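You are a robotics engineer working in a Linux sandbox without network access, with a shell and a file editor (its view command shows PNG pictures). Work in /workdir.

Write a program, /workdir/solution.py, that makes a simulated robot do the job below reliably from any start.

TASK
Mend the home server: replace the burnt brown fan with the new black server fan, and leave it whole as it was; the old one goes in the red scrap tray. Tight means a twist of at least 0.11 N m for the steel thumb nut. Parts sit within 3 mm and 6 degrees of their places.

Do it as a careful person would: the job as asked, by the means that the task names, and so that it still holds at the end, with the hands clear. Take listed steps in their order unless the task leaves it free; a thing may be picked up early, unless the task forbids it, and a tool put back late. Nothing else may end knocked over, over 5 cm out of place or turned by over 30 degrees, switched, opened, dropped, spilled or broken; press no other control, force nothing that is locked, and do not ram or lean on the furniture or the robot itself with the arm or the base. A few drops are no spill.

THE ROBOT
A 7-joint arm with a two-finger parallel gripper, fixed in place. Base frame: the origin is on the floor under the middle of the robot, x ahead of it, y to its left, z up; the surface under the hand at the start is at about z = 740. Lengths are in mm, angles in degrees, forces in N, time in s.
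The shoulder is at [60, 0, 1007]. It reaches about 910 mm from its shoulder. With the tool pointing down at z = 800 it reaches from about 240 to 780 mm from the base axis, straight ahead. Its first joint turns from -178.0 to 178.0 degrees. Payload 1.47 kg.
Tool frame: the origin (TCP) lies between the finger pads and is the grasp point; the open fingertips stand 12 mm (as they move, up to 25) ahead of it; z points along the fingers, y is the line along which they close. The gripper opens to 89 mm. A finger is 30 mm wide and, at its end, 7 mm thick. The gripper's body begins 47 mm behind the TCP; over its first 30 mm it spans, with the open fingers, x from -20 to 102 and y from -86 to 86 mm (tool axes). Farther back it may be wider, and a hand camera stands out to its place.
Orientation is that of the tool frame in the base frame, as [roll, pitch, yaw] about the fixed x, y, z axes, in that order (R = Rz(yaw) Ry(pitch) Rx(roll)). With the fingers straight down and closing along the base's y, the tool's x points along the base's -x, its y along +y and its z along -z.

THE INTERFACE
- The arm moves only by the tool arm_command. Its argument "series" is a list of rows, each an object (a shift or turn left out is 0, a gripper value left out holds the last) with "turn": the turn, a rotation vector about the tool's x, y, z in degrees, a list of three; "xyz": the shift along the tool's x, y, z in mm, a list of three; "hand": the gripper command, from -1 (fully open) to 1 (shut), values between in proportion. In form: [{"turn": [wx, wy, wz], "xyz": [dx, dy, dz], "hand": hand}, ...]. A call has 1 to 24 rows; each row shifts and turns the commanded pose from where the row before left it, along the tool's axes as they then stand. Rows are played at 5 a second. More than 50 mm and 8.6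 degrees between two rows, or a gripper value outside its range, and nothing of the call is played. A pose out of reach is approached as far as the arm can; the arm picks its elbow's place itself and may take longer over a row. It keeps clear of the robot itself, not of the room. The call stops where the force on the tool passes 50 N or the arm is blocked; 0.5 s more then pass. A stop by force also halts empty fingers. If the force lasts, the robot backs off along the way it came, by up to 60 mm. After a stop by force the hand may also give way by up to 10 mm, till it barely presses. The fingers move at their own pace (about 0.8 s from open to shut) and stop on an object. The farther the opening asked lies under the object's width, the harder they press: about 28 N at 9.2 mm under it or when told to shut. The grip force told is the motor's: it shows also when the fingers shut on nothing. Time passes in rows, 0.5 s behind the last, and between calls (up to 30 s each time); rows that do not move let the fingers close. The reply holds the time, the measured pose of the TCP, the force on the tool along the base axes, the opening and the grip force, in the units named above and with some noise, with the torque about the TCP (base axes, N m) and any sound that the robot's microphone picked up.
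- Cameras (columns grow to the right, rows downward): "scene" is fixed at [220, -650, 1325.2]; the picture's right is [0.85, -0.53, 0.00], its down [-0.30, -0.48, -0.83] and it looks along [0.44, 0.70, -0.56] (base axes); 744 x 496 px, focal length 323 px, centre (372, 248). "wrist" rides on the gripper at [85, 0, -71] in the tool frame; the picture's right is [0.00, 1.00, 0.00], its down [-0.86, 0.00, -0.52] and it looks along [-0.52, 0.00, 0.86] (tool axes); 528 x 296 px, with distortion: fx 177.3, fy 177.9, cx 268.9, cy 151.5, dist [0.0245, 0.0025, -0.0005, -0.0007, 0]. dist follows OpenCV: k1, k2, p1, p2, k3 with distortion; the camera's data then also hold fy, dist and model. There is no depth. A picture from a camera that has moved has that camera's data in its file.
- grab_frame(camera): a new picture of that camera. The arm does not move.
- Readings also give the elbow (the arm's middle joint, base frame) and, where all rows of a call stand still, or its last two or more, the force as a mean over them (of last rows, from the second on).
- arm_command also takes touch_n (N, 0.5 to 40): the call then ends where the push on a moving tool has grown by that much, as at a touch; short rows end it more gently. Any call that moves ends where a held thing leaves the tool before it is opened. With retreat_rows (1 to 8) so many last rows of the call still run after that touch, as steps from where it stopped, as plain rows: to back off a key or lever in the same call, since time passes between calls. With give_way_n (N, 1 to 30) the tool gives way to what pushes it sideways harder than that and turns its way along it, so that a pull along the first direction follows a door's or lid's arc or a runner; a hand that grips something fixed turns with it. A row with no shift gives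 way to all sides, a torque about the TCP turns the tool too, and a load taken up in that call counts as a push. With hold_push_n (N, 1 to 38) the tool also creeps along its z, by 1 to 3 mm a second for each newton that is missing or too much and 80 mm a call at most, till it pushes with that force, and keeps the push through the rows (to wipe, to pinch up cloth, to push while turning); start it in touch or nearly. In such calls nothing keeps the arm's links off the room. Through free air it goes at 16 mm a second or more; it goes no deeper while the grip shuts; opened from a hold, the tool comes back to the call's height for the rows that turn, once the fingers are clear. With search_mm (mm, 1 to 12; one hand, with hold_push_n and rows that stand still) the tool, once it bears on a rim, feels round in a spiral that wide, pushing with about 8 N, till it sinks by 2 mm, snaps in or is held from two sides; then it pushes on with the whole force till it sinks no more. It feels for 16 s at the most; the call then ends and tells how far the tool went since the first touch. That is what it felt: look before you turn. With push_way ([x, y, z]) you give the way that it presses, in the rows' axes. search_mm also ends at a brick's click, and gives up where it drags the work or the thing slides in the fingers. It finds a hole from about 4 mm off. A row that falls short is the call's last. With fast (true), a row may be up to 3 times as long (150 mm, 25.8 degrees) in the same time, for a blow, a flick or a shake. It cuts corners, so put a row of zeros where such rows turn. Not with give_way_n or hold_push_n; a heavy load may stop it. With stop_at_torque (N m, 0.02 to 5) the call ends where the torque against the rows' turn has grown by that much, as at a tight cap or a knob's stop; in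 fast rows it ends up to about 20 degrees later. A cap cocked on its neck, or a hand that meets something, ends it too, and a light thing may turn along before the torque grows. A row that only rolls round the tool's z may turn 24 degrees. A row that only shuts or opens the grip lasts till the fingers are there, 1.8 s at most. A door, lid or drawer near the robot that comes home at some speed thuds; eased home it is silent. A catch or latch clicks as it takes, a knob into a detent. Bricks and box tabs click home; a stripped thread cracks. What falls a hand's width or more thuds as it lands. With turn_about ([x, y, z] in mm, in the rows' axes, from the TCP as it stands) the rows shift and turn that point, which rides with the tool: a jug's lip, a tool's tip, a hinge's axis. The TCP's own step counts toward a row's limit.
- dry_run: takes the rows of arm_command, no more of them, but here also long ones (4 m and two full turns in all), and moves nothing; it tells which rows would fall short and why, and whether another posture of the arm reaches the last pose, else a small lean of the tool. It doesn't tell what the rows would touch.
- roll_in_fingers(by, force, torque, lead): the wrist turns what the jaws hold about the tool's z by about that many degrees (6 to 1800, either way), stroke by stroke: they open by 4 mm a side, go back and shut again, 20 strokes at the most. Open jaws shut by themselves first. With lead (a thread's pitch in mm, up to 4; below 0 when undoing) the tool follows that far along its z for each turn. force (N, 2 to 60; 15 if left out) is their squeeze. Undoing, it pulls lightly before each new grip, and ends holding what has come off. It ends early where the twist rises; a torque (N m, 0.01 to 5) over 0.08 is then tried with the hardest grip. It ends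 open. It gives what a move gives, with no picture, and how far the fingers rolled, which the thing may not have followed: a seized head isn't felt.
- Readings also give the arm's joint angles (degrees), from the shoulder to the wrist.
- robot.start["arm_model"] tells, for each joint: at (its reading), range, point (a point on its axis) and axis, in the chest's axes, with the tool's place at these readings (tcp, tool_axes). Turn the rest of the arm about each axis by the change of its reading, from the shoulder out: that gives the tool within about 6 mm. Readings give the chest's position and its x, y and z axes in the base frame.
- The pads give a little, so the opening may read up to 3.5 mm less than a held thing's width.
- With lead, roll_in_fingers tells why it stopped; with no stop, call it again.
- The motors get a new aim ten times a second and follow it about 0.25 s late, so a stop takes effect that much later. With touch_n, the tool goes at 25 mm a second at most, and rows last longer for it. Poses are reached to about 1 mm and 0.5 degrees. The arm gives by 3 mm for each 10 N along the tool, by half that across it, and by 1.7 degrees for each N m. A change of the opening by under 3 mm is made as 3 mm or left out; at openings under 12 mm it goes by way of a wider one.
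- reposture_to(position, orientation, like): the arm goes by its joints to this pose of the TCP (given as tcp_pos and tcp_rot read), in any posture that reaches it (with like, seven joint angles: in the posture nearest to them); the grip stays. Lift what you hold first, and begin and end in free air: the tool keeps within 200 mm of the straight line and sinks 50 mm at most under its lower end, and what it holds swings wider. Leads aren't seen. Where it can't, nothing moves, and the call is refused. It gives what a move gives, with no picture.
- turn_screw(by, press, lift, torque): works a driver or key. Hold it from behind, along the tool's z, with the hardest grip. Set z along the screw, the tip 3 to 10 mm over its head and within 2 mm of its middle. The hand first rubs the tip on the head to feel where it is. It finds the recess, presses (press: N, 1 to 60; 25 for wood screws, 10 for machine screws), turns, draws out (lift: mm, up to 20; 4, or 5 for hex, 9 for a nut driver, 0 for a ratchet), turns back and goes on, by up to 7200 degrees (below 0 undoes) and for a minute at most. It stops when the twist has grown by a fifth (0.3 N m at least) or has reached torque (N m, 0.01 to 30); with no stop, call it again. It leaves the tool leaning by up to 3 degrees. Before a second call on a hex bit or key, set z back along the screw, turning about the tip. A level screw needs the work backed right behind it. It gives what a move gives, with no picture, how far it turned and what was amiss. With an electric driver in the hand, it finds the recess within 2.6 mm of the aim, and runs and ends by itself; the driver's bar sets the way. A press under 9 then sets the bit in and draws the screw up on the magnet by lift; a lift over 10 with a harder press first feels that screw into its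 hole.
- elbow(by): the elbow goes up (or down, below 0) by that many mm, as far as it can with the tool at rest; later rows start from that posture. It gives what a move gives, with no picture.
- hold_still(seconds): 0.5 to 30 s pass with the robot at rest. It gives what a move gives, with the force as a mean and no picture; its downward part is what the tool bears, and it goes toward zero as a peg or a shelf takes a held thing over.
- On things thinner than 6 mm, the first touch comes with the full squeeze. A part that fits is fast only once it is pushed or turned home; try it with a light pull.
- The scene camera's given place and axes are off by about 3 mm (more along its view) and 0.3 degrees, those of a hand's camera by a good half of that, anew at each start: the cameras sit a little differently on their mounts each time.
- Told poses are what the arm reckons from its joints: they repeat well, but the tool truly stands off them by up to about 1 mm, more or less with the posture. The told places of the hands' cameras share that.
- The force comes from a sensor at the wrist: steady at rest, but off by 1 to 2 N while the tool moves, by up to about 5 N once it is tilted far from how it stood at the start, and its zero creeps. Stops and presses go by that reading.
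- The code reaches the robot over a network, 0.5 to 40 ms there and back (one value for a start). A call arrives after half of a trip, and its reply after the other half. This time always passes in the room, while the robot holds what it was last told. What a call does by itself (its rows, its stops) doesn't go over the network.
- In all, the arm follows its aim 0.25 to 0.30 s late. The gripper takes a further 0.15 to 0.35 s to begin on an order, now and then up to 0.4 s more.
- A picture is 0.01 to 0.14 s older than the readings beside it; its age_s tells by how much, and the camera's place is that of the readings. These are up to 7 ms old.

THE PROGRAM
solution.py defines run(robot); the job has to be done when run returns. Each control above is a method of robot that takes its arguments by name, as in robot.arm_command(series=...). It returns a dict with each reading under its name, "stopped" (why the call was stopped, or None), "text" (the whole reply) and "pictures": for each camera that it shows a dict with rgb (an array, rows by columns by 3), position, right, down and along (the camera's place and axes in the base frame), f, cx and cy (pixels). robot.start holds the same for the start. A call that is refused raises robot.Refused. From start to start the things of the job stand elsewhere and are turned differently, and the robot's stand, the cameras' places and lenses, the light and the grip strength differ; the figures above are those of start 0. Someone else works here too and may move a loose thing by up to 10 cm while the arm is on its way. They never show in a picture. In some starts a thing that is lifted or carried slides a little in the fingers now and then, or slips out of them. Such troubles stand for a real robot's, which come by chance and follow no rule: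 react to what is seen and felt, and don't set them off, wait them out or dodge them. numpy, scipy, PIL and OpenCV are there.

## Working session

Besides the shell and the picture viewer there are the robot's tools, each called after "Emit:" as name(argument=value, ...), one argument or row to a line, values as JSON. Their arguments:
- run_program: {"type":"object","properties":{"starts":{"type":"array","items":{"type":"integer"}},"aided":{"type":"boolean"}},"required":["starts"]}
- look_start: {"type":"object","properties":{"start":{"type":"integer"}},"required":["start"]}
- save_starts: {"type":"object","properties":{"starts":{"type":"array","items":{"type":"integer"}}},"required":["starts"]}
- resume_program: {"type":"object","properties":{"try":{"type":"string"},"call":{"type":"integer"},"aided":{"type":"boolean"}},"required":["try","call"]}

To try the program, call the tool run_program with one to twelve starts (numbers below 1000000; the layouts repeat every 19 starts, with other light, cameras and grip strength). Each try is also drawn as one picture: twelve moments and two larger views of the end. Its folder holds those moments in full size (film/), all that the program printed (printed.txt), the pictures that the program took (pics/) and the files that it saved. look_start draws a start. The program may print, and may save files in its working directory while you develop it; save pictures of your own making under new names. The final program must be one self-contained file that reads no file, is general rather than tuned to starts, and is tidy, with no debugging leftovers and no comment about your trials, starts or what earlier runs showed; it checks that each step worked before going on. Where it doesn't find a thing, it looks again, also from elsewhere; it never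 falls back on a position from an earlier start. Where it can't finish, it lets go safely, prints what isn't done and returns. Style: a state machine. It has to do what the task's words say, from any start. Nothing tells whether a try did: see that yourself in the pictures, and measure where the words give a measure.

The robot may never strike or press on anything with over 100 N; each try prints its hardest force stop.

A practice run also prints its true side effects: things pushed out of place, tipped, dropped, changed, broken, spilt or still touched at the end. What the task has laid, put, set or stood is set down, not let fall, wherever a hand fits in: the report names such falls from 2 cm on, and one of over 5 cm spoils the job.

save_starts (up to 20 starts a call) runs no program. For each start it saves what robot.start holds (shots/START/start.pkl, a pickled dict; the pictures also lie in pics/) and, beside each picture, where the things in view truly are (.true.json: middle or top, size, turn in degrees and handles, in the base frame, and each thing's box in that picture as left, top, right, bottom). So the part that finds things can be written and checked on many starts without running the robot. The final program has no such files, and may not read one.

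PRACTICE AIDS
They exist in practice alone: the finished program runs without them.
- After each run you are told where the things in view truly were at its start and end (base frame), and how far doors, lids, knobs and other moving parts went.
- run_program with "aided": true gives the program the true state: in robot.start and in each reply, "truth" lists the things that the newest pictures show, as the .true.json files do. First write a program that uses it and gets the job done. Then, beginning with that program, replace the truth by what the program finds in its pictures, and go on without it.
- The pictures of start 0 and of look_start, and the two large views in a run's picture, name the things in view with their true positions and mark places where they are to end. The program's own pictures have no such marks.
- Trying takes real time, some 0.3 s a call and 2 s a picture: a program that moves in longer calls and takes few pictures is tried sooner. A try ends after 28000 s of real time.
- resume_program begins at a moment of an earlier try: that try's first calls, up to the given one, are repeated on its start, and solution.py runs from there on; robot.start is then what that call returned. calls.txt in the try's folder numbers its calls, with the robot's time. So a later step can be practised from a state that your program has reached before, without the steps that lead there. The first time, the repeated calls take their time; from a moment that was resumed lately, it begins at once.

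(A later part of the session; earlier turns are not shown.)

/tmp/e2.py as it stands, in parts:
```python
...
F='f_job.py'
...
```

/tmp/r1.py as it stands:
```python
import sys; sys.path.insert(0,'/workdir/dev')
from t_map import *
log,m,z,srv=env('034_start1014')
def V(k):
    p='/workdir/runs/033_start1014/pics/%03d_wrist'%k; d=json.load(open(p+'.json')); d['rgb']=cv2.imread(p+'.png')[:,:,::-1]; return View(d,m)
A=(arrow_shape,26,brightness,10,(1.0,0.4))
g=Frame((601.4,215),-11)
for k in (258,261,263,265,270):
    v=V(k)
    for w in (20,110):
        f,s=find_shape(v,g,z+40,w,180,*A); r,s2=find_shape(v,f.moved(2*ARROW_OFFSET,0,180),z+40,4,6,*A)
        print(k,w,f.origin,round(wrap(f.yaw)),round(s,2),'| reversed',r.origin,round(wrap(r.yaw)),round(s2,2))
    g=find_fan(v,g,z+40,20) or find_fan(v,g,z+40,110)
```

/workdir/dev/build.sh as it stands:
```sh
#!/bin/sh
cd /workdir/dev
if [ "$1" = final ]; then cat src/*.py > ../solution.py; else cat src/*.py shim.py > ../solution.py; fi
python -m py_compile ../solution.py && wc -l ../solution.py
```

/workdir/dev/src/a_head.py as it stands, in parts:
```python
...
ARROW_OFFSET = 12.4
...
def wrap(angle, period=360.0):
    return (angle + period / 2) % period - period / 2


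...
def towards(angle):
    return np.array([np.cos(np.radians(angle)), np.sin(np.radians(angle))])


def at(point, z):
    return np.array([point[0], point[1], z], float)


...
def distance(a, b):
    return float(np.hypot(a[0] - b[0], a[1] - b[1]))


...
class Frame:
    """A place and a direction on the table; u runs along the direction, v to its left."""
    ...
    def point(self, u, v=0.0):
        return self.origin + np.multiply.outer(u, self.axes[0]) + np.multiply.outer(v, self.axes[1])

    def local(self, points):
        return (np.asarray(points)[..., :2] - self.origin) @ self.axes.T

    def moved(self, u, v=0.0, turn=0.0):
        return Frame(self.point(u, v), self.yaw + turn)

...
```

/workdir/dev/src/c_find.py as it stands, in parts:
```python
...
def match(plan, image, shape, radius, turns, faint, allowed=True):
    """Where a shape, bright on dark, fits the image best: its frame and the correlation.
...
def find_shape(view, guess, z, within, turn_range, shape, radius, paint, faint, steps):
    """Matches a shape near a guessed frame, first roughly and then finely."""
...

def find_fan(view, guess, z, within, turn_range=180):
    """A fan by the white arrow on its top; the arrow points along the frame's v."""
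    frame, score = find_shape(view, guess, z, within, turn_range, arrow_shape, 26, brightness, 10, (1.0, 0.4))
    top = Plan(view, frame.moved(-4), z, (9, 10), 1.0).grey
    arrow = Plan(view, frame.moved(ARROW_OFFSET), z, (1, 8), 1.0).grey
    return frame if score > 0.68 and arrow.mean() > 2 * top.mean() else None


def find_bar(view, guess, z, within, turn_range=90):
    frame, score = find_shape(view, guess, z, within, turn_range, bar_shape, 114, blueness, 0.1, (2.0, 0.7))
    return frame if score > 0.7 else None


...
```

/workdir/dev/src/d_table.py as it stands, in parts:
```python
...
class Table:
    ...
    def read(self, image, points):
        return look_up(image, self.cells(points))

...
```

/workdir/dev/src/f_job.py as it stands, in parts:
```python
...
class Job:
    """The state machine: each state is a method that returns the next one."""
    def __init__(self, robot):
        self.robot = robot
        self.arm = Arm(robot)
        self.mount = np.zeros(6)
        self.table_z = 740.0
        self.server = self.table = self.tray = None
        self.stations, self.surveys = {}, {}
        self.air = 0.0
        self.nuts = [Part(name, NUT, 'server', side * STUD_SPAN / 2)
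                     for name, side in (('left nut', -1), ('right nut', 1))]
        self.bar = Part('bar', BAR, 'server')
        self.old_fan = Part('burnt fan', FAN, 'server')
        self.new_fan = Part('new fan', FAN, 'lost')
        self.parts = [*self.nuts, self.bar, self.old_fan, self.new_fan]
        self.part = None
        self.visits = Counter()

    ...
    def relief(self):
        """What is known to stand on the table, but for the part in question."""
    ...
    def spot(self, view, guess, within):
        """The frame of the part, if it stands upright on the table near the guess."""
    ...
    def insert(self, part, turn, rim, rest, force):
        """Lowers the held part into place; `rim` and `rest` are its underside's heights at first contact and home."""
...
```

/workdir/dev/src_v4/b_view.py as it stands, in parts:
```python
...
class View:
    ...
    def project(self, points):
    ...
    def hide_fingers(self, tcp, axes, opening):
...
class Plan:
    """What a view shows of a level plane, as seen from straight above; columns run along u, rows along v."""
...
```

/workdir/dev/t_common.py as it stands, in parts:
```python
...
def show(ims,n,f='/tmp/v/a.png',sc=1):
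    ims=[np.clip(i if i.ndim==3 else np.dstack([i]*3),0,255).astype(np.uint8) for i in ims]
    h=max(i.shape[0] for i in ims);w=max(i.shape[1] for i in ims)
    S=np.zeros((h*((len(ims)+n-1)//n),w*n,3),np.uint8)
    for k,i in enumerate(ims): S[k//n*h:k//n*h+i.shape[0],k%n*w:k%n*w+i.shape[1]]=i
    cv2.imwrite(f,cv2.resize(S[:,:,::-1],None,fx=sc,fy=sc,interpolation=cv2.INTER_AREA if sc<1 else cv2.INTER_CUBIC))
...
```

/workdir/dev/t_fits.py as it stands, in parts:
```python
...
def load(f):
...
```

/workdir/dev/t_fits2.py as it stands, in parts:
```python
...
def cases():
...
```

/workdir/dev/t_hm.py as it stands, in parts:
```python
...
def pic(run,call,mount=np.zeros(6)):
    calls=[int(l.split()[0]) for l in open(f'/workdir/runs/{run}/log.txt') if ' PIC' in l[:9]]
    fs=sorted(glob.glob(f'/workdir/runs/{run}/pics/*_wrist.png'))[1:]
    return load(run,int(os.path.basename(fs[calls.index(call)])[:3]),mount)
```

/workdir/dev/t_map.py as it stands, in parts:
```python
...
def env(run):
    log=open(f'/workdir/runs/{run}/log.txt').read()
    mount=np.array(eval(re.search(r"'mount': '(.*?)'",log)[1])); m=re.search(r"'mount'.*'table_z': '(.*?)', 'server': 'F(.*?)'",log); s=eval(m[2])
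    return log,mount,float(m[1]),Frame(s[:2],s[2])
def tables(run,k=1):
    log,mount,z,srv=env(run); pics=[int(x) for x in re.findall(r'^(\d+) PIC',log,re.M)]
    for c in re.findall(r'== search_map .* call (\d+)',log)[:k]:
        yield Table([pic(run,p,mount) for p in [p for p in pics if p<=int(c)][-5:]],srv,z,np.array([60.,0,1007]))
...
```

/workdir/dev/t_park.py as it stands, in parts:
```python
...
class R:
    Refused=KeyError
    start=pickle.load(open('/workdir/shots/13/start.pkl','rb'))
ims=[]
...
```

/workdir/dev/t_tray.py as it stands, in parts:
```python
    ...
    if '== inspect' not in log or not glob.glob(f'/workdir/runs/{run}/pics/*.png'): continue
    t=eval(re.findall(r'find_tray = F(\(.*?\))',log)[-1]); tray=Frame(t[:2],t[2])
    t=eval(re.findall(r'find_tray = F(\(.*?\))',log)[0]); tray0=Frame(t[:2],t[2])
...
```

```bash
cd /workdir && cp -r dev/src dev/src_v5 && python - <<'EOF'
import sys; sys.path.insert(0,'dev')
f='dev/src/c_find.py'; s=open(f).read()
a='''    """A fan by the white arrow on its top; the arrow points along the frame's v."""
    frame, score = find_shape(view, guess, z, within, turn_range, arrow_shape, 26, brightness, 10, (1.0, 0.4))
'''
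b='''    """A fan by the white arrow on its top, which is tried both ways round; the arrow points along the frame's v."""
    pattern = arrow_shape, 26, brightness, 10, (1.0, 0.4)
    fit = find_shape(view, guess, z, within, turn_range, *pattern)
    reverse = find_shape(view, fit[0].moved(2 * ARROW_OFFSET, 0, 180), z, 4, 6, *pattern)
    frame, score = fit if fit[1] > reverse[1] else reverse
'''
assert a in s; open(f,'w').write(s.replace(a,b))
EOF
grep -n "def pic" -A8 dev/t_hm.py; cat > dev/t_rev.py <<'EOF'
from t_map import *
from multiprocessing import Pool
A=(arrow_shape,26,brightness,10,(1.0,0.4))
def one(run):
    cv2.setNumThreads(1)
    out=[]
    try: log,m,z,srv=env(run)
    except Exception: return out
    if not glob.glob(f'/workdir/runs/{run}/pics/*.png'): return out
    lines=log.split('\n'); st=p=tz=None
    for i,l in enumerate(lines):
        if l.startswith('== '): st=l.split()[1]
        mm=re.match(r'(\d+) arm_ .*? t [\d.]+ \[[-\d.]+, [-\d.]+, ([-\d.]+)\]',l)
        if mm: tz=float(mm[2])
        mm=re.match(r'(\d+) PIC',l)
        if mm: p=int(mm[1])
        mm=re.match(r'  > find_fan = F(\(.*\))',l)
        if mm and st in('fetch','fit_fan','pull_fan'):
            t=eval(mm[1]); f=Frame(t[:2],t[2]); hand='offset_in_hand' in lines[i+1]
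            zz=tz-5 if hand else z+40 if st=='fetch' else z+45
            v=pic(run,p,m)
            a=find_shape(v,f,zz,2,0,*A)[1]; b=find_shape(v,f.moved(2*ARROW_OFFSET,0,180),zz,4,6,*A)[1]
            out.append((st+('/hand' if hand else ''),run,p,round(a,2),round(b,2)))
    return out
if __name__=='__main__':
    runs=[os.path.basename(r) for r in sorted(glob.glob('/workdir/runs/01[5689]*')+glob.glob('/workdir/runs/028*'))]
    res=sum(Pool(4).map(one,runs),[])
    for k in sorted({r[0] for r in res}):
        x=sorted([r for r in res if r[0]==k],key=lambda r:r[3]-r[4]); print(k,len(x),'min true',min(r[3] for r in x),'max rev',max(r[4] for r in x),[r[1:] for r in x[:4]])
EOF
cd dev && time python t_rev.py
```

```text
22:def pic(run,call,mount=np.zeros(6)):
23-    calls=[int(l.split()[0]) for l in open(f'/workdir/runs/{run}/log.txt') if ' PIC' in l[:9]]
24-    fs=sorted(glob.glob(f'/workdir/runs/{run}/pics/*_wrist.png'))[1:]
25-    return load(run,int(os.path.basename(fs[calls.index(call)])[:3]),mount)multiprocessing.pool.RemoteTraceback: 
"""
Traceback (most recent call last):
  File "/workdir/dev/t_rev.py", line 21, in one
    v=pic(run,p,m)
  File "/workdir/dev/t_hm.py", line 25, in pic
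    return load(run,int(os.path.basename(fs[calls.index(call)])[:3]),mount)
  File "/workdir/dev/t_hm.py", line 4, in load
    j=json.load(open(f'/workdir/runs/{run}/pics/{n:03d}_wrist.json')); j['rgb']=cv2.imread(f'/workdir/runs/{run}/pics/{n:03d}_wrist.png')[:,:,::-1].copy(); return View(j,mount)
                ~~~~^^^^^^^^^^^^^^^^^^^^^^^^^^^^^^^^^^^^^^^^^^^^^^^^
FileNotFoundError: [Errno 2] No such file or directory: '/workdir/runs/018_start103/pics/101_wrist.json'
"""

The above exception was the direct cause of the following exception:

Traceback (most recent call last):
  File "/workdir/dev/t_rev.py", line 27, in <module>
    res=sum(Pool(4).map(one,runs),[])
            ~~~~~~~~~~~^^^^^^^^^^
FileNotFoundError: [Errno 2] No such file or directory: '/workdir/runs/018_start103/pics/101_wrist.json'

real	0m41.768s
user	1m19.564s
sys	0m0.403s
```

```bash
cd /workdir/dev && sed -i 's/^            v=pic(run,p,m)/            try: v=pic(run,p,m)\n            except Exception: return []/' t_rev.py && time python t_rev.py
```

```text
fetch 154 min true 0.71 max rev 0.71 [('016_start83', 290, 0.71, 0.64), ('016_start83', 337, 0.71, 0.64), ('016_start83', 359, 0.71, 0.64), ('016_start83', 267, 0.74, 0.66)]
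fetch/hand 57 min true 0.7 max rev 0.7 [('019_start111', 281, 0.85, 0.68), ('016_start83', 217, 0.9, 0.68), ('015_start64', 221, 0.89, 0.66), ('028_start185', 239, 0.93, 0.7)]
fit_fan 48 min true 0.92 max rev 0.75 [('016_start76', 263, 0.93, 0.75), ('028_start171', 253, 0.92, 0.74), ('028_start185', 288, 0.94, 0.75), ('018_start80', 242, 0.93, 0.74)]
fit_fan/hand 49 min true 0.69 max rev 0.51 [('019_start110', 343, 0.95, 0.51), ('018_start74', 231, 0.94, 0.49), ('016_start83', 414, 0.92, 0.47), ('028_start186', 265, 0.95, 0.49)]
pull_fan 100 min true 0.88 max rev 0.67 [('016_start76', 206, 0.89, 0.64), ('018_start101', 194, 0.9, 0.65), ('028_start171', 193, 0.88, 0.62), ('015_start64', 184, 0.89, 0.62)]
pull_fan/hand 50 min true 0.73 max rev 0.7 [('018_start90', 196, 0.73, 0.67), ('015_start51', 189, 0.74, 0.66), ('019_start115', 275, 0.73, 0.65), ('015_start66', 189, 0.74, 0.65)]
real	0m45.138s
user	1m24.617s
sys	0m0.188s
```

```bash
cd /workdir/dev && grep -E "PRINT|INJECT" ../runs/016_start83/log.txt | cut -c1-120; sed -n '/^265 /,/^296 /p' ../runs/016_start83/log.txt | grep -vE "^    \{|grasp_for|spot" | cut -c1-170
```

```text
INJECT new fan [469. 392. 860.] tilt 24
PRINT fit_fan: the new fan slipped
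PRINT shift: the arm is blocked
PRINT shift: the fingers met something beside the new fan
INJECT right nut [625. 288. 860.] tilt 39
PRINT fetch: the right nut slipped
PRINT Done: the new fan is in, the bar is clamped, and the burnt fan is in the tray.
265 PIC 
  > find_body = B(268.8,400.4,757.7 tilt96 x[0.08, -0.06, 0.99] z[0.92, -0.39, -0.1]) [0.8598515116530768] true [([424.0, 419.0, 765.0], -31.0, 0), ([270.0, 400.0, 760.0]
  > find_fan = None
  > find_fan = F(270.3,395.5,-112.39)
== fetch new fan call 265 t 439.0
266 arm_ 12  t 445.6 [269.9, 395.5, 859.7] [-179.7, -0.1, 67.6] F [0.1, 0.1, 0.2] T -0.01 w 60.0 0.1 J [5, 0, 45, -6] e [-0.4, -0.0, -0.5] stops so far: 1
267 PIC 
  > find_fan = F(263.5,397.3,-123.41)
268 arm_ 3  t 447.2 [263.0, 397.5, 830.4] [-179.7, 0.0, 56.8] F [0.0, 0.1, 0.0] T -0.01 w 60.0 0.1 J [5, -1, 40, 6] e [-0.5, 0.2, 0.2] stops so far: 1
269 PIC black server fan [225, 460, 760] y-72.0 t90 ; black server fan [514, 365, 765] y-31.0 t0
  > find_fan = None
  > find_fan = F(345.0,465.5,-30.85)
== search_nearby new fan call 269 t 447.2
270 arm_ 3  t 451.5 [263.1, 397.6, 860.1] [-179.7, -0.3, 56.3] F [0.0, 0.4, -0.2] T -0.01 w 60.0 0.1 J [5, 0, 44, 7] e [-0.4, 0.3, -0.1] stops so far: 1
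271 arm_ 12  t 454.4 [263.6, 397.6, 940.5] [-179.6, 0.2, -27.2] F [0.0, -0.1, -0.4] T -0.01 w 88.7 0.0 J [6, 1, 58, 90] e [0.1, 0.3, 0.3] stops so far: 1
272 PIC 
  > find_fan = None
  > find_fan = None
273 arm_ 4  t 458.9 [262.1, 330.4, 859.4] [-179.7, 0.2, -27.1] F [-0.1, 0.2, -0.2] T 0.0 w 88.7 0.0 J [-4, 0, 43, 86] e [-0.7, 0.2, -0.8] stops so far: 1
274 PIC 
275 arm_ 5  t 460.5 [316.8, 437.2, 860.2] [-179.7, 0.2, -27.1] F [0.0, 0.3, -0.2] T -0.01 w 88.7 0.0 J [-2, 1, 48, 86] e [-0.7, 0.1, 0.0] stops so far: 1
276 PIC 
277 arm_ 23  t 465.7 [263.8, 464.9, 860.1] [179.8, 0.0, 152.9] F [-0.3, 0.2, 0.0] T -0.01 w 88.7 0.1 J [24, -9, 48, -80] e [-0.3, 0.5, -0.1] stops so far: 1
278 PIC 
279 arm_ 5  t 467.4 [209.1, 357.8, 859.6] [179.8, 0.0, 152.8] F [0.0, 0.3, -0.1] T -0.01 w 88.7 0.1 J [26, 4, 43, -89] e [-0.4, 0.2, -0.6] stops so far: 1
280 PIC 
  > find_body = B(225.7,460.3,757.7 tilt86 x[-0.07, 0.03, 1.0] z[0.89, -0.45, 0.07]) [0.6690120871314666] true [([424.0, 419.0, 765.0], -31.0, 0), ([225.0, 460.0, 760.0],
281 arm_ 3  t 471.0 [176.2, 414.5, 860.6] [179.9, -0.1, 160.0] F [-0.2, 0.0, 0.0] T -0.01 w 88.7 0.1 J [30, -1, 44, -85] e [-0.9, 0.5, 0.4] stops so far: 1
282 PIC 
283 arm_ 5  t 472.6 [217.8, 527.3, 860.5] [179.9, -0.1, 160.0] F [-0.1, 0.3, -0.2] T -0.01 w 88.7 0.1 J [25, -12, 52, -78] e [0.0, 0.4, 0.3] stops so far: 1
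284 PIC 
285 arm_ 23  t 477.7 [274.4, 507.2, 860.9] [-179.7, 0.1, -19.9] F [-0.1, 0.1, 0.1] T 0.0 w 88.7 0.1 J [-4, 2, 51, 85] e [0.2, 0.6, 0.7] stops so far: 1
286 PIC 
287 arm_ 5  t 479.4 [232.9, 393.8, 859.5] [-179.7, 0.1, -19.8] F [-0.2, 0.4, 0.0] T 0.0 w 88.7 0.0 J [-4, 0, 44, 86] e [-0.7, 0.1, -0.7] stops so far: 1
288 PIC 
  > find_body = B(224.2,461.0,758.0 tilt83 x[0.11, -0.06, 0.99] z[-0.88, 0.46, 0.13]) [0.8912333269353967] true [([424.0, 419.0, 765.0], -31.0, 0), ([225.0, 460.0, 760.0]
  > find_fan = F(230.3,463.3,55.09)
== fetch new fan call 288 t 479.4
289 arm_ 11  t 485.1 [230.1, 463.1, 860.6] [-179.8, 0.1, 54.8] F [0.2, 0.2, -0.3] T -0.01 w 60.0 0.1 J [3, -1, 47, 15] e [-0.2, -0.1, 0.4] stops so far: 1
290 PIC 
  > find_fan = None
  > find_fan = F(219.7,393.7,-27.55)
291 arm_ 12  t 491.1 [219.3, 394.1, 859.9] [-179.7, 0.2, -27.8] F [0.2, 0.1, -0.2] T -0.01 w 60.0 0.0 J [0, 0, 44, 96] e [-0.3, 0.4, -0.3] stops so far: 1
292 PIC 
  > find_fan = None
  > find_fan = None
== search_nearby new fan call 292 t 491.1
293 arm_ 4  t 495.6 [219.6, 394.1, 940.2] [-179.6, 0.1, -22.5] F [0.0, -0.2, -0.1] T -0.01 w 88.7 0.1 J [1, 0, 57, 90] e [-0.0, 0.4, -0.0] stops so far: 1
294 PIC 
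  > find_fan = None
  > find_fan = None
295 arm_ 4  t 500.2 [223.9, 326.8, 860.0] [-179.7, 0.1, -22.1] F [0.0, 0.1, 0.0] T -0.01 w 88.7 0.1 J [-8, -2, 43, 87] e [-1.1, -0.0, -0.2] stops so far: 1
296 PIC 
```

```bash
cd /workdir/dev && sed -i "s/if mm and st in('fetch','fit_fan','pull_fan'):/if mm and st in('fetch','fit_fan','pull_fan','search_map','search_nearby'):/; s/z+40 if st=='fetch' else z+45/z+40 if st[:2] in('fe','se') else z+45/; s/\[r\[1:\] for r in x\[:4\]\])/' '.join('%s:%d=%.2f\/%.2f'%(r[1][1:3]+r[1][8:],*r[2:]) for r in sorted(x,key=lambda r:r[3])[:18]))/" t_rev.py && python t_rev.py
```

```text
fetch 154 min true 0.71 max rev 0.71 16t83:290=0.71/0.64 16t83:337=0.71/0.64 16t83:359=0.71/0.64 16t83:267=0.74/0.66 16t83:269=0.82/0.24 19t111:223=0.86/0.33 16t79:247=0.87/0.31 19t105:284=0.87/0.26 15t67:227=0.88/0.35 28t175:220=0.89/0.53 16t80:250=0.89/0.52 19t111:221=0.89/0.51 28t171:237=0.89/0.51 18t80:228=0.89/0.48 16t79:266=0.89/0.34 19t114:241=0.89/0.23 19t114:236=0.90/0.57 16t80:235=0.90/0.50
fetch/hand 57 min true 0.7 max rev 0.7 16t79:251=0.70/0.00 19t105:288=0.71/0.00 16t80:254=0.74/0.25 16t80:239=0.74/0.15 18t80:232=0.75/0.14 15t67:231=0.76/0.06 28t175:224=0.77/0.18 19t114:286=0.77/0.00 28t196:230=0.78/0.54 15t61:217=0.78/0.18 28t171:241=0.81/0.30 16t76:252=0.81/0.29 19t106:269=0.81/0.27 18t101:226=0.83/0.58 19t113:223=0.83/0.22 15t68:230=0.83/0.19 19t111:281=0.85/0.68 18t94:230=0.85/0.20
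fit_fan 48 min true 0.92 max rev 0.75 28t171:253=0.92/0.74 15t64:231=0.92/0.72 16t83:421=0.92/0.71 16t76:263=0.93/0.75 18t80:242=0.93/0.74 16t78:229=0.93/0.73 28t175:235=0.93/0.72 28t185:288=0.94/0.75 15t67:242=0.94/0.74 16t80:265=0.94/0.74 18t101:242=0.94/0.74 19t112:339=0.94/0.74 15t71:226=0.94/0.73 19t111:292=0.94/0.73 15t51:227=0.94/0.70 15t66:228=0.94/0.70 19t105:298=0.94/0.70 28t186:273=0.95/0.75
fit_fan/hand 49 min true 0.69 max rev 0.51 16t79:274=0.69/0.00 15t61:220=0.70/0.00 19t105:291=0.72/0.04 28t175:227=0.72/0.00 18t80:235=0.74/0.00 28t171:244=0.74/-0.00 15t67:234=0.75/0.00 19t106:272=0.76/0.06 16t80:258=0.76/0.00 18t97:229=0.76/0.00 19t114:289=0.76/0.00 28t192:235=0.76/0.00 19t113:226=0.77/0.03 16t76:255=0.78/0.06 16t78:220=0.78/0.00 15t68:233=0.79/-0.00 18t75:233=0.80/0.08 18t94:233=0.81/0.09
pull_fan 100 min true 0.88 max rev 0.67 28t171:193=0.88/0.62 19t111:194=0.88/0.61 28t185:205=0.88/0.60 28t175:191=0.88/0.58 16t76:206=0.89/0.64 15t64:184=0.89/0.62 16t83:185=0.89/0.62 18t101:194=0.90/0.65 16t78:185=0.90/0.62 18t80:200=0.90/0.58 16t80:188=0.91/0.60 28t186:195=0.92/0.63 19t112:229=0.92/0.61 15t69:184=0.92/0.57 15t65:192=0.93/0.63 15t67:185=0.93/0.63 19t109:220=0.93/0.62 16t79:200=0.93/0.60
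pull_fan/hand 50 min true 0.73 max rev 0.7 18t90:196=0.73/0.67 19t115:275=0.73/0.65 15t51:189=0.74/0.66 15t66:189=0.74/0.65 15t61:189=0.76/0.66 28t175:195=0.76/0.66 15t71:188=0.76/0.64 28t145:197=0.76/0.64 15t62:189=0.77/0.66 16t83:189=0.77/0.66 28t192:202=0.77/0.66 18t101:198=0.77/0.65 19t111:198=0.77/0.62 28t196:196=0.77/0.61 16t79:204=0.78/0.67 16t80:192=0.78/0.66 15t64:188=0.78/0.65 19t108:306=0.79/0.68
search_map 54 min true 0.81 max rev 0.68 16t73:29=0.81/0.66 28t185:40=0.83/0.65 19t111:37=0.84/0.68 28t175:35=0.84/0.66 18t101:35=0.85/0.66 15t64:29=0.85/0.65 16t83:29=0.85/0.65 28t171:35=0.85/0.64 16t76:29=0.86/0.62 16t80:30=0.87/0.66 18t80:43=0.87/0.66 16t78:29=0.87/0.65 28t186:38=0.88/0.57 19t112:36=0.89/0.63 15t65:29=0.90/0.61 15t69:29=0.90/0.56 16t81:29=0.90/0.51 15t67:29=0.91/0.62
search_nearby 40 min true 0.49 max rev 0.9 16t83:265=0.49/0.20 16t83:335=0.56/0.22 16t83:379=0.57/0.23 16t83:288=0.57/0.22 16t83:357=0.57/0.22 16t83:310=0.58/0.21 28t185:242=0.69/0.18 19t109:229=0.70/0.52 16t83:327=0.74/0.90 16t83:314=0.78/0.34 16t83:384=0.78/0.34 19t112:321=0.85/0.54 28t171:235=0.88/0.59 16t76:246=0.89/0.58 19t111:273=0.90/0.62 28t185:270=0.90/0.53 16t80:246=0.91/0.64 16t83:405=0.92/0.68
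```

```bash
cd /workdir && python - <<'EOF'
f='dev/src/c_find.py'; s=open(f).read()
i=s.index('def find_fan('); j=s.index('def find_bar(')
s=s[:i]+'''def match_fan(view, guess, z, within, turn_range):
    """A fan by the white arrow on its dark top, and its score; the arrow points along the frame's v."""
    frame, score = find_shape(view, guess, z, within, turn_range, arrow_shape, 26, brightness, 10, (1.0, 0.4))
    top = Plan(view, frame.moved(-4), z, (9, 10), 1.0).grey
    arrow = Plan(view, frame.moved(ARROW_OFFSET), z, (1, 8), 1.0).grey
    return frame, score if arrow.mean() > 2 * top.mean() else 0.0


def find_fan(view, guess, z, within, turn_range=None):
    """A fan near the guess. Where its turn is not known, the arrow has to be plain and is tried both ways round."""
    if turn_range is not None:
        frame, score = match_fan(view, guess, z, within, turn_range)
        return frame if score > 0.68 else None
    fit = match_fan(view, guess, z, within, 180)
    reverse = match_fan(view, fit[0].moved(2 * ARROW_OFFSET, 0, 180), z, 4, 6)
    frame, score = fit if fit[1] > reverse[1] else reverse
    return frame if score > 0.76 else None


'''+s[j:]
open(f,'w').write(s)
EOF
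cat dev/t_park.py | head -12
cat > dev/t_lock.py <<'EOF'
from t_map import *
from multiprocessing import Pool
from collections import Counter
class R:
    Refused=KeyError
    start=pickle.load(open('/workdir/shots/13/start.pkl','rb'))
def one(run):
    cv2.setNumThreads(1); out=[]; rng=np.random.default_rng(1)
    log,m,z,srv=env(run); j=Job(R()); j.table_z=z; j.server=srv; j.mount=m; j.table=next(tables(run))
    t=eval(re.findall(r'find_tray = F(\(.*?\))',log)[-1]); j.tray=Frame(t[:2],t[2]); j.old_fan.place='tray'; j.old_fan.frame=j.tray
    lines=log.split('\n'); cases=[]; st=None
    for i,l in enumerate(lines):
        if l.startswith('== '): st=re.match(r'== (\w+) (.*) call',l).groups()
        mm=re.match(r'\d+ arm_ .*? t [\d.]+ (\[.*?\]) (\[.*?\]) F .* w ([-\d.]+)',l)
        if mm: hand=(np.array(eval(mm[1])),rm(eval(mm[2])),float(mm[3]))
        mm=re.match(r'(\d+) PIC',l)
        if mm: p=int(mm[1])
        mm=re.match(r'  > spot = F(\(.*\))',l)
        if mm and st[0]=='fetch':
            t=eval(mm[1]); cases.append((st[1],p,hand,Frame(t[:2],t[2])))
    order=['new fan','bar','left nut','right nut']
    for name,p,hand,true in cases:
        for part in j.parts:
            if part.name in order:
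                part.place='table' if order.index(part.name)>=order.index(name) else 'server'
                part.frame=next(c[3] for c in cases if c[0]==part.name)
        j.part=next(x for x in j.parts if x.name==name); rel=Job.relief(j); j.relief=lambda: rel
        v=pic(run,p,m); v.hide_fingers(*hand)
        for _ in range(8): true=j.spot(v,true,20) or true
        for k in range(14):
            g=Frame(true.origin+rng.uniform(15,45 if k<8 else 100)*towards(rng.uniform(0,360)),true.yaw+rng.uniform(-15,15)); g0=g; res='drift'
            for it in range(6):
                f=j.spot(v,g,20) or j.spot(v,g,110)
                if f is None: res='none'; break
                done=distance(f.origin,g.origin)<3 and abs(wrap(f.yaw-g.yaw))<4; g=f
                if done:
                    res='ok' if distance(f.origin,true.origin)<2 and ('nut' in name or abs(wrap(f.yaw-true.yaw))<3) else 'FALSE'; break
            out.append((name,res,run,p,true.local(g0.origin).round().tolist(),true.local(g.origin).round().tolist(),round(wrap(g.yaw-true.yaw))))
    return out
if __name__=='__main__':
    runs=[os.path.basename(r) for r in sorted(glob.glob('/workdir/runs/028*'))]
    res=sum(Pool(4).map(one,runs,1),[])
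    print(sorted(Counter(r[:2] for r in res).items()))
    for r in [r for r in res if r[1]!='ok'][:40]: print(r)
EOF
cd dev && time timeout 570 python t_lock.py
```

```text
from t_map import *
class R:
    Refused=KeyError
    start=pickle.load(open('/workdir/shots/13/start.pkl','rb'))
ims=[]
for run in sys.argv[1:]:
    log,m,z,srv=env(run); j=Job(R()); j.table_z=z; j.server=srv; j.mount=m; T=j.table=next(tables(run)); j.tray=j.seek_tray()
    j.part=j.new_fan; j.search_map()
    im=T.plans[2].rgb*T.plans[2].seen[...,None]; im=im*0.7+np.dstack([T.tall,T.bare,T.top&~T.bare&~T.tall])*70; im=np.ascontiguousarray(im)
    c=lambda p: tuple(int(round(x)) for x in T.cells(np.array(p,float)))
    cv2.circle(im,c((60,0)),int(700/3),(255,255,0),1); out=[]
    for p in (*j.nuts,j.bar):
real	9m30.022s
user	0m0.594s
sys	0m0.067s
```

```bash
cd /workdir/dev && nproc; pkill -f t_lock.py; sed -i 's/for k in range(14)/for k in range(6)/; s/k<8/k<4/; s/for _ in range(8): true/for _ in range(3): true/; s/Pool(4)/Pool(os.cpu_count() if os.cpu_count()<4 else 3)/' t_lock.py; export OMP_NUM_THREADS=1 OPENBLAS_NUM_THREADS=1; time python t_lock.py
```

```text
2
Still running in the background as job /tmp/bash_jobs.1000/1180fd3df208 (pid 7985).
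```

```bash
cat /tmp/bash_jobs.1000/1180fd3df208/stdout /tmp/bash_jobs.1000/1180fd3df208/stderr
```

```text
2
[(('bar', 'ok'), 168), (('left nut', 'none'), 6), (('left nut', 'ok'), 138), (('new fan', 'FALSE'), 2), (('new fan', 'ok'), 220), (('right nut', 'FALSE'), 1), (('right nut', 'ok'), 143)]
('right nut', 'FALSE', '028_start139', 354, [66.0, 47.0], [85.0, 52.0], 3)
('new fan', 'FALSE', '028_start186', 223, [10.0, 42.0], [-0.0, -1.0], 3)
('new fan', 'FALSE', '028_start186', 225, [22.0, 9.0], [-0.0, -1.0], 3)
('left nut', 'none', '028_start198', 282, [20.0, -30.0], [20.0, -30.0], -3)
('left nut', 'none', '028_start198', 284, [38.0, -24.0], [38.0, -24.0], -7)
('left nut', 'none', '028_start198', 284, [10.0, -35.0], [10.0, -35.0], -4)
('left nut', 'none', '028_start198', 284, [-13.0, 24.0], [-13.0, 24.0], -1)
('left nut', 'none', '028_start198', 284, [-65.0, -2.0], [-65.0, -2.0], 7)
('left nut', 'none', '028_start198', 284, [35.0, 30.0], [35.0, 30.0], -4)

real	12m55.119s
user	25m24.909s
sys	0m2.621s
```

```bash
cd /workdir/dev && cat > /tmp/r2.py <<'EOF'
import sys; sys.path.insert(0,'/workdir/dev')
from t_map import *
run='028_start139'; log,m,z,srv=env(run); i=log.index('\n354 PIC'); t=eval(re.search(r'spot = F(\(.*\))',log[i:])[1]); f=Frame(t[:2],t[2])
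v=pic(run,354,m); im=v.rgb.copy()
for p,c in ((f.origin,(255,255,0)),(f.point(85,52),(255,0,0))): cv2.circle(im,tuple(int(x) for x in v.project(at(p,z+13))),16,c,1)
show([im],1,sc=2)
EOF
python /tmp/r2.py
```

```text
(no output)
```

View /tmp/v/a.png

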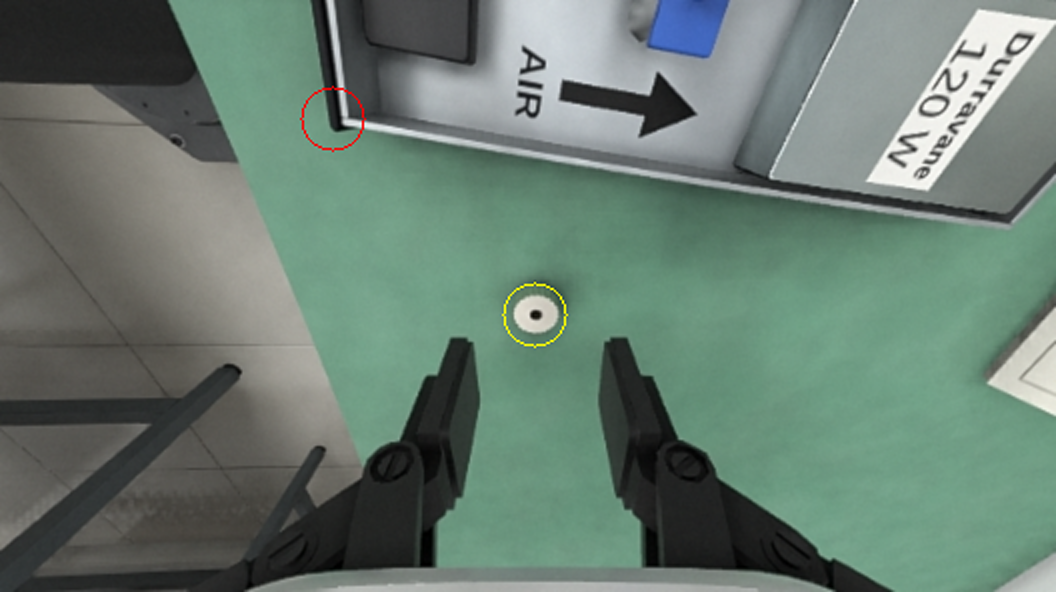

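```bash
cd /workdir && python /tmp/r1.py >/dev/null && python - <<'EOF'
import sys; sys.path.insert(0,'/workdir/dev')
from t_map import *
log,m,z,srv=env('034_start1014'); g=Frame((601.4,215),-11)
for k in (258,261,263,265):
    v=load('033_start1014',k,m); g=find_fan(v,g,z+40,20) or find_fan(v,g,z+40,110); print(k,g.origin,round(wrap(g.yaw)))
EOF
sed -i "s/^_DROP = .*/_DROP = {'*': 0.0, 'new fan': 0.6, 'burnt fan': 0.4}; _SEED = 2/" dev/shim.py && python dev/names.py && sh dev/build.sh; df -h /workdir | tail -1
```

```text
258 [544.57 214.01] -11
261 [505.03 212.67] -11
263 [505.41 212.51] -11
265 [505.11 212.54] -11
unused: []
self attrs missing: set()
long lines: 0
2169 ../solution.py
/dev/vda        252G  7.3G   74G   9% /
```

Emit:
run_program(
  starts=[125,147,133,180,161,140,199,129,150,171],
  aided=true,
)

```text
start 125: the program ran to its end; ended at 862 s after 488 calls; force stops 0; side effects: none; picture: runs/035_start125/film.png
truly, at the start (base frame, mm): open home server middle [388.0, 459.0, 770.0], turned -50.0 degrees; black server fan middle [339.0, 486.0, 765.0], turned -50.0 degrees; black server fan middle [696.0, 314.0, 760.0], turned -70.0 degrees; black server fan middle [405.0, 406.0, 765.0], turned -50.0 degrees; blue fan bar middle [372.0, 446.0, 793.0], turned -50.0 degrees; steel thumb nut middle [315.0, 515.0, 794.0], turned -50.0 degrees; steel thumb nut middle [429.0, 377.0, 794.0], turned -50.0 degrees; burnt brown fan middle [372.0, 446.0, 765.0], turned -50.0 degrees; red scrap tray top [174.0, 603.0, 744.0], turned -32.0 degrees
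truly, at the end (base frame, mm): open home server middle [388.0, 458.0, 770.0], turned -50.0 degrees; black server fan middle [338.0, 485.0, 765.0], turned -50.0 degrees; black server fan middle [372.0, 445.0, 765.0], turned -50.0 degrees; black server fan middle [405.0, 404.0, 765.0], turned -50.0 degrees; blue fan bar middle [371.0, 446.0, 793.0], turned -51.0 degrees; steel thumb nut middle [314.0, 515.0, 794.0], turned -125.0 degrees; steel thumb nut middle [429.0, 376.0, 794.0], turned -70.0 degrees; burnt brown fan middle [174.0, 603.0, 764.0], turned -33.0 degrees; red scrap tray top [174.0, 603.0, 744.0], turned -32.0 degrees; server leaflet middle [556.0, 639.0, 883.0], turned -31.0 degrees; red scrap tray middle [174.0, 603.0, 754.0], turned -32.0 degrees
[245] fit_fan: the new fan slipped
[488] Done: the new fan is in, the bar is clamped, and the burnt fan is in the tray.
calls 488 t 862.1

start 147: the program ran to its end; ended at 823 s after 476 calls; force stops 0; side effects: none; picture: runs/035_start147/film.png
truly, at the start (base frame, mm): open home server middle [454.0, 355.0, 770.0], turned -55.0 degrees; black server fan middle [408.0, 386.0, 765.0], turned -55.0 degrees; black server fan middle [596.0, 161.0, 760.0], turned 87.0 degrees; black server fan middle [468.0, 301.0, 765.0], turned -55.0 degrees; blue fan bar middle [438.0, 343.0, 793.0], turned -55.0 degrees; steel thumb nut middle [386.0, 417.0, 794.0], turned -55.0 degrees; steel thumb nut middle [490.0, 270.0, 794.0], turned -55.0 degrees; burnt brown fan middle [438.0, 343.0, 765.0], turned -55.0 degrees; red scrap tray top [242.0, 576.0, 744.0], turned -41.0 degrees; server leaflet middle [511.0, 625.0, 883.0], turned -43.0 degrees; red scrap tray middle [242.0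, 576.0, 754.0], turned -41.0 degrees
truly, at the end (base frame, mm): open home server middle [454.0, 355.0, 770.0], turned -55.0 degrees; black server fan middle [407.0, 385.0, 765.0], turned -55.0 degrees; black server fan middle [437.0, 343.0, 765.0], turned -55.0 degrees; black server fan middle [467.0, 301.0, 765.0], turned -55.0 degrees; blue fan bar middle [436.0, 343.0, 793.0], turned -55.0 degrees; steel thumb nut middle [385.0, 417.0, 794.0], turned -120.0 degrees; steel thumb nut middle [489.0, 269.0, 794.0], turned -37.0 degrees; burnt brown fan middle [241.0, 576.0, 764.0], turned -41.0 degrees; red scrap tray top [242.0, 576.0, 744.0], turned -41.0 degrees; server leaflet middle [511.0, 625.0, 883.0], turned -43.0 degrees
[230] fetch: the new fan slipped
[251] shift: the fingers met something beside the new fan
[476] Done: the new fan is in, the bar is clamped, and the burnt fan is in the tray.
calls 476 t 822.8

start 133: the program ran to its end; ended at 722 s after 426 calls; force stops 0; side effects: none; picture: runs/035_start133/film.png
truly, at the start (base frame, mm): open home server middle [478.0, 477.0, 770.0], turned -50.0 degrees; black server fan middle [429.0, 504.0, 765.0], turned -50.0 degrees; black server fan middle [672.0, 375.0, 760.0], turned -120.0 degrees; black server fan middle [495.0, 424.0, 765.0], turned -50.0 degrees; blue fan bar middle [462.0, 464.0, 793.0], turned -50.0 degrees; steel thumb nut middle [404.0, 533.0, 794.0], turned -50.0 degrees; steel thumb nut middle [520.0, 395.0, 794.0], turned -50.0 degrees; burnt brown fan middle [462.0, 464.0, 765.0], turned -50.0 degrees; red scrap tray top [240.0, 676.0, 744.0], turned -34.0 degrees
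truly, at the end (base frame, mm): open home server middle [478.0, 477.0, 770.0], turned -50.0 degrees; black server fan middle [428.0, 503.0, 765.0], turned -50.0 degrees; black server fan middle [462.0, 464.0, 765.0], turned -50.0 degrees; black server fan middle [495.0, 423.0, 765.0], turned -50.0 degrees; blue fan bar middle [461.0, 464.0, 793.0], turned -51.0 degrees; steel thumb nut middle [404.0, 533.0, 794.0], turned -101.0 degrees; steel thumb nut middle [519.0, 394.0, 794.0], turned -71.0 degrees; burnt brown fan middle [239.0, 676.0, 764.0], turned -35.0 degrees; red scrap tray top [240.0, 676.0, 744.0], turned -34.0 degrees; server leaflet middle [555.0, 711.0, 883.0], turned -32.0 degrees
[426] Done: the new fan is in, the bar is clamped, and the burnt fan is in the tray.
calls 426 t 722.3

start 180: the program ran to its end; ended at 692 s after 418 calls; force stops 0; side effects: none; picture: runs/035_start180/film.png
truly, at the start (base frame, mm): open home server middle [498.0, 390.0, 770.0], turned -41.0 degrees; black server fan middle [445.0, 408.0, 765.0], turned -41.0 degrees; black server fan middle [623.0, 179.0, 760.0], turned 41.0 degrees; black server fan middle [524.0, 340.0, 765.0], turned -41.0 degrees; blue fan bar middle [484.0, 374.0, 793.0], turned -41.0 degrees; steel thumb nut middle [416.0, 433.0, 794.0], turned -41.0 degrees; steel thumb nut middle [552.0, 315.0, 794.0], turned -41.0 degrees; burnt brown fan middle [484.0, 374.0, 765.0], turned -41.0 degrees; red scrap tray top [307.0, 601.0, 744.0], turned -47.0 degrees; red scrap tray middle [307.0, 601.0, 754.0], turned -47.0 degrees
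truly, at the end (base frame, mm): open home server middle [497.0, 390.0, 770.0], turned -41.0 degrees; black server fan middle [444.0, 408.0, 765.0], turned -41.0 degrees; black server fan middle [484.0, 374.0, 765.0], turned -41.0 degrees; black server fan middle [523.0, 340.0, 765.0], turned -41.0 degrees; blue fan bar middle [483.0, 374.0, 793.0], turned -41.0 degrees; steel thumb nut middle [416.0, 433.0, 794.0], turned -93.0 degrees; steel thumb nut middle [552.0, 315.0, 794.0], turned 146.0 degrees; burnt brown fan middle [306.0, 602.0, 764.0], turned -46.0 degrees; red scrap tray top [307.0, 601.0, 744.0], turned -47.0 degrees; server leaflet middle [648.0, 564.0, 883.0], turned -48.0 degrees; red scrap tray middle [307.0, 601.0, 754.0], turned -47.0 degrees
[418] Done: the new fan is in, the bar is clamped, and the burnt fan is in the tray.
calls 418 t 691.9

start 161: the program ran to its end; ended at 741 s after 434 calls; force stops 0; side effects: none; picture: runs/035_start161/film.png
truly, at the start (base frame, mm): open home server middle [498.0, 390.0, 770.0], turned -41.0 degrees; black server fan middle [445.0, 408.0, 765.0], turned -41.0 degrees; black server fan middle [623.0, 179.0, 760.0], turned 41.0 degrees; black server fan middle [524.0, 340.0, 765.0], turned -41.0 degrees; blue fan bar middle [484.0, 374.0, 793.0], turned -41.0 degrees; steel thumb nut middle [416.0, 433.0, 794.0], turned -41.0 degrees; steel thumb nut middle [552.0, 315.0, 794.0], turned -41.0 degrees; burnt brown fan middle [484.0, 374.0, 765.0], turned -41.0 degrees; red scrap tray top [307.0, 601.0, 744.0], turned -47.0 degrees
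truly, at the end (base frame, mm): open home server middle [497.0, 389.0, 770.0], turned -41.0 degrees; black server fan middle [444.0, 408.0, 765.0], turned -41.0 degrees; black server fan middle [484.0, 374.0, 765.0], turned -41.0 degrees; black server fan middle [524.0, 340.0, 765.0], turned -41.0 degrees; blue fan bar middle [484.0, 373.0, 793.0], turned -41.0 degrees; steel thumb nut middle [415.0, 432.0, 794.0], turned -90.0 degrees; steel thumb nut middle [552.0, 315.0, 794.0], turned -31.0 degrees; burnt brown fan middle [297.0, 591.0, 764.0], turned -137.0 degrees; red scrap tray top [307.0, 601.0, 744.0], turned -47.0 degrees; server leaflet middle [648.0, 564.0, 883.0], turned -48.0 degrees; red scrap tray middle [307.0, 601.0, 754.0], turned -47.0 degrees
[205] pull_fan: the burnt fan slipped
[434] Done: the new fan is in, the bar is clamped, and the burnt fan is in the tray.
calls 434 t 740.6

start 140: the program ran to its end; ended at 783 s after 445 calls; force stops 0; side effects: none; picture: runs/035_start140/film.png
truly, at the start (base frame, mm): open home server middle [479.0, 410.0, 770.0], turned -31.0 degrees; black server fan middle [424.0, 419.0, 765.0], turned -31.0 degrees; black server fan middle [601.0, 215.0, 760.0], turned -12.0 degrees; black server fan middle [513.0, 365.0, 765.0], turned -31.0 degrees; blue fan bar middle [469.0, 392.0, 793.0], turned -31.0 degrees; steel thumb nut middle [392.0, 438.0, 794.0], turned -31.0 degrees; steel thumb nut middle [546.0, 346.0, 794.0], turned -31.0 degrees; burnt brown fan middle [469.0, 392.0, 765.0], turned -31.0 degrees; red scrap tray top [263.0, 581.0, 744.0], turned -37.0 degrees
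truly, at the end (base frame, mm): open home server middle [478.0, 409.0, 770.0], turned -31.0 degrees; black server fan middle [423.0, 418.0, 765.0], turned -31.0 degrees; black server fan middle [468.0, 391.0, 765.0], turned -32.0 degrees; black server fan middle [512.0, 364.0, 765.0], turned -31.0 degrees; blue fan bar middle [467.0, 391.0, 793.0], turned -31.0 degrees; steel thumb nut middle [391.0, 437.0, 794.0], turned -73.0 degrees; steel thumb nut middle [545.0, 345.0, 794.0], turned -16.0 degrees; burnt brown fan middle [263.0, 582.0, 758.0], turned -37.0 degrees; red scrap tray top [263.0, 581.0, 744.0], turned -37.0 degrees; server leaflet middle [676.0, 550.0, 883.0], turned -36.0 degrees; red scrap tray middle [263.0, 581.0, 754.0], turned -37.0 degrees
[207] scrap_fan: the burnt fan slipped
[445] Done: the new fan is in, the bar is clamped, and the burnt fan is in the tray.
calls 445 t 783.2

start 199: the program ran to its end; ended at 778 s after 451 calls; force stops 0; side effects: none; picture: runs/035_start199/film.png
truly, at the start (base frame, mm): open home server middle [498.0, 390.0, 770.0], turned -41.0 degrees; black server fan middle [445.0, 408.0, 765.0], turned -41.0 degrees; black server fan middle [623.0, 179.0, 760.0], turned 41.0 degrees; black server fan middle [524.0, 340.0, 765.0], turned -41.0 degrees; blue fan bar middle [484.0, 374.0, 793.0], turned -41.0 degrees; steel thumb nut middle [552.0, 315.0, 794.0], turned -41.0 degrees; burnt brown fan middle [484.0, 374.0, 765.0], turned -41.0 degrees; red scrap tray top [307.0, 601.0, 744.0], turned -47.0 degrees
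truly, at the end (base frame, mm): open home server middle [497.0, 390.0, 770.0], turned -41.0 degrees; black server fan middle [444.0, 408.0, 765.0], turned -41.0 degrees; black server fan middle [484.0, 374.0, 765.0], turned -41.0 degrees; black server fan middle [523.0, 340.0, 765.0], turned -41.0 degrees; blue fan bar middle [483.0, 374.0, 793.0], turned -41.0 degrees; steel thumb nut middle [416.0, 433.0, 794.0], turned -91.0 degrees; steel thumb nut middle [552.0, 315.0, 794.0], turned -35.0 degrees; burnt brown fan middle [307.0, 603.0, 764.0], turned -46.0 degrees; red scrap tray top [307.0, 601.0, 744.0], turned -47.0 degrees; server leaflet middle [648.0, 564.0, 883.0], turned -48.0 degrees; red scrap tray middle [307.0, 601.0, 754.0], turned -47.0 degrees
[233] fetch: the new fan slipped
[451] Done: the new fan is in, the bar is clamped, and the burnt fan is in the tray.
calls 451 t 778.0

start 129: the program ran to its end; ended at 1607 s after 930 calls; force stops 0; side effects: none; picture: runs/035_start129/film.png
truly, at the start (base frame, mm): open home server middle [616.0, 340.0, 770.0], turned -61.0 degrees; black server fan middle [573.0, 376.0, 765.0], turned -61.0 degrees; black server fan middle [798.0, 228.0, 760.0], turned 36.0 degrees; black server fan middle [623.0, 285.0, 765.0], turned -61.0 degrees; blue fan bar middle [598.0, 330.0, 793.0], turned -61.0 degrees; steel thumb nut middle [555.0, 409.0, 794.0], turned -61.0 degrees; steel thumb nut middle [641.0, 251.0, 794.0], turned -61.0 degrees; burnt brown fan middle [598.0, 330.0, 765.0], turned -61.0 degrees; red scrap tray top [416.0, 548.0, 744.0], turned -45.0 degrees
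truly, at the end (base frame, mm): open home server middle [615.0, 340.0, 770.0], turned -61.0 degrees; black server fan middle [573.0, 375.0, 765.0], turned -62.0 degrees; black server fan middle [597.0, 330.0, 765.0], turned -61.0 degrees; black server fan middle [622.0, 284.0, 765.0], turned -61.0 degrees; blue fan bar middle [597.0, 330.0, 793.0], turned -62.0 degrees; steel thumb nut middle [554.0, 409.0, 794.0], turned -126.0 degrees; steel thumb nut middle [640.0, 251.0, 794.0], turned -74.0 degrees; burnt brown fan middle [409.0, 541.0, 758.0], turned 45.0 degrees; red scrap tray top [416.0, 548.0, 744.0], turned -45.0 degrees; server leaflet middle [759.0, 525.0, 883.0], turned -45.0 degrees; red scrap tray middle [416.0, 548.0, 754.0], turned -45.0 degrees
[203] scrap_fan: the burnt fan slipped
[266] fit_fan: the new fan slipped
[363] shift: the fingers did not close on the left nut
[431] search_map: the left nut is not to be seen within reach
[497] search_map: the left nut is not to be seen within reach
[565] search_map: the left nut is not to be seen within reach
[631] search_map: the left nut is not to be seen within reach
[706] search_map: the left nut is not to be seen within reach
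[930] Done: the new fan is in, the bar is clamped, and the burnt fan is in the tray.
calls 930 t 1606.9

start 150: the program ran to its end; ended at 715 s after 424 calls; force stops 0; side effects: none; picture: runs/035_start150/film.png
truly, at the start (base frame, mm): open home server middle [382.0, 367.0, 770.0], turned -46.0 degrees; black server fan middle [332.0, 390.0, 765.0], turned -46.0 degrees; black server fan middle [609.0, 331.0, 760.0], turned -60.0 degrees; black server fan middle [404.0, 315.0, 765.0], turned -46.0 degrees; blue fan bar middle [368.0, 352.0, 793.0], turned -46.0 degrees; steel thumb nut middle [305.0, 417.0, 794.0], turned -46.0 degrees; steel thumb nut middle [430.0, 287.0, 794.0], turned -46.0 degrees; burnt brown fan middle [368.0, 352.0, 765.0], turned -46.0 degrees; red scrap tray top [179.0, 521.0, 744.0], turned -32.0 degrees; red scrap tray middle [179.0, 521.0, 754.0], turned -32.0 degrees
truly, at the end (base frame, mm): open home server middle [382.0, 366.0, 770.0], turned -46.0 degrees; black server fan middle [331.0, 389.0, 765.0], turned -46.0 degrees; black server fan middle [368.0, 352.0, 765.0], turned -46.0 degrees; black server fan middle [403.0, 314.0, 765.0], turned -46.0 degrees; blue fan bar middle [367.0, 352.0, 793.0], turned -47.0 degrees; steel thumb nut middle [305.0, 417.0, 794.0], turned -106.0 degrees; steel thumb nut middle [430.0, 287.0, 794.0], turned -27.0 degrees; burnt brown fan middle [178.0, 522.0, 764.0], turned -32.0 degrees; red scrap tray top [179.0, 521.0, 744.0], turned -32.0 degrees; server leaflet middle [608.0, 512.0, 883.0], turned -28.0 degrees; red scrap tray middle [179.0, 521.0, 754.0], turned -32.0 degrees
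[229] fetch: the new fan slipped
[424] Done: the new fan is in, the bar is clamped, and the burnt fan is in the tray.
calls 424 t 715.2

start 171: the program ran to its end; ended at 1015 s after 554 calls; force stops 0; side effects: none; picture: runs/035_start171/film.png
truly, at the start (base frame, mm): open home server middle [478.0, 477.0, 770.0], turned -50.0 degrees; black server fan middle [429.0, 504.0, 765.0], turned -50.0 degrees; black server fan middle [672.0, 375.0, 760.0], turned -120.0 degrees; black server fan middle [495.0, 424.0, 765.0], turned -50.0 degrees; blue fan bar middle [462.0, 464.0, 793.0], turned -50.0 degrees; steel thumb nut middle [404.0, 533.0, 794.0], turned -50.0 degrees; steel thumb nut middle [520.0, 395.0, 794.0], turned -50.0 degrees; burnt brown fan middle [462.0, 464.0, 765.0], turned -50.0 degrees
truly, at the end (base frame, mm): open home server middle [477.0, 477.0, 770.0], turned -50.0 degrees; black server fan middle [428.0, 503.0, 765.0], turned -50.0 degrees; black server fan middle [461.0, 464.0, 765.0], turned -50.0 degrees; black server fan middle [495.0, 423.0, 765.0], turned -50.0 degrees; blue fan bar middle [462.0, 463.0, 793.0], turned -51.0 degrees; steel thumb nut middle [404.0, 533.0, 794.0], turned -107.0 degrees; steel thumb nut middle [519.0, 395.0, 794.0], turned -66.0 degrees; burnt brown fan middle [239.0, 676.0, 764.0], turned 55.0 degrees; red scrap tray top [240.0, 676.0, 744.0], turned -34.0 degrees; server leaflet middle [555.0, 711.0, 883.0], turned -32.0 degrees
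[201] pull_fan: the burnt fan slipped
[273] fit_fan: the new fan slipped
[554] Done: the new fan is in, the bar is clamped, and the burnt fan is in the tray.
calls 554 t 1015.5
```

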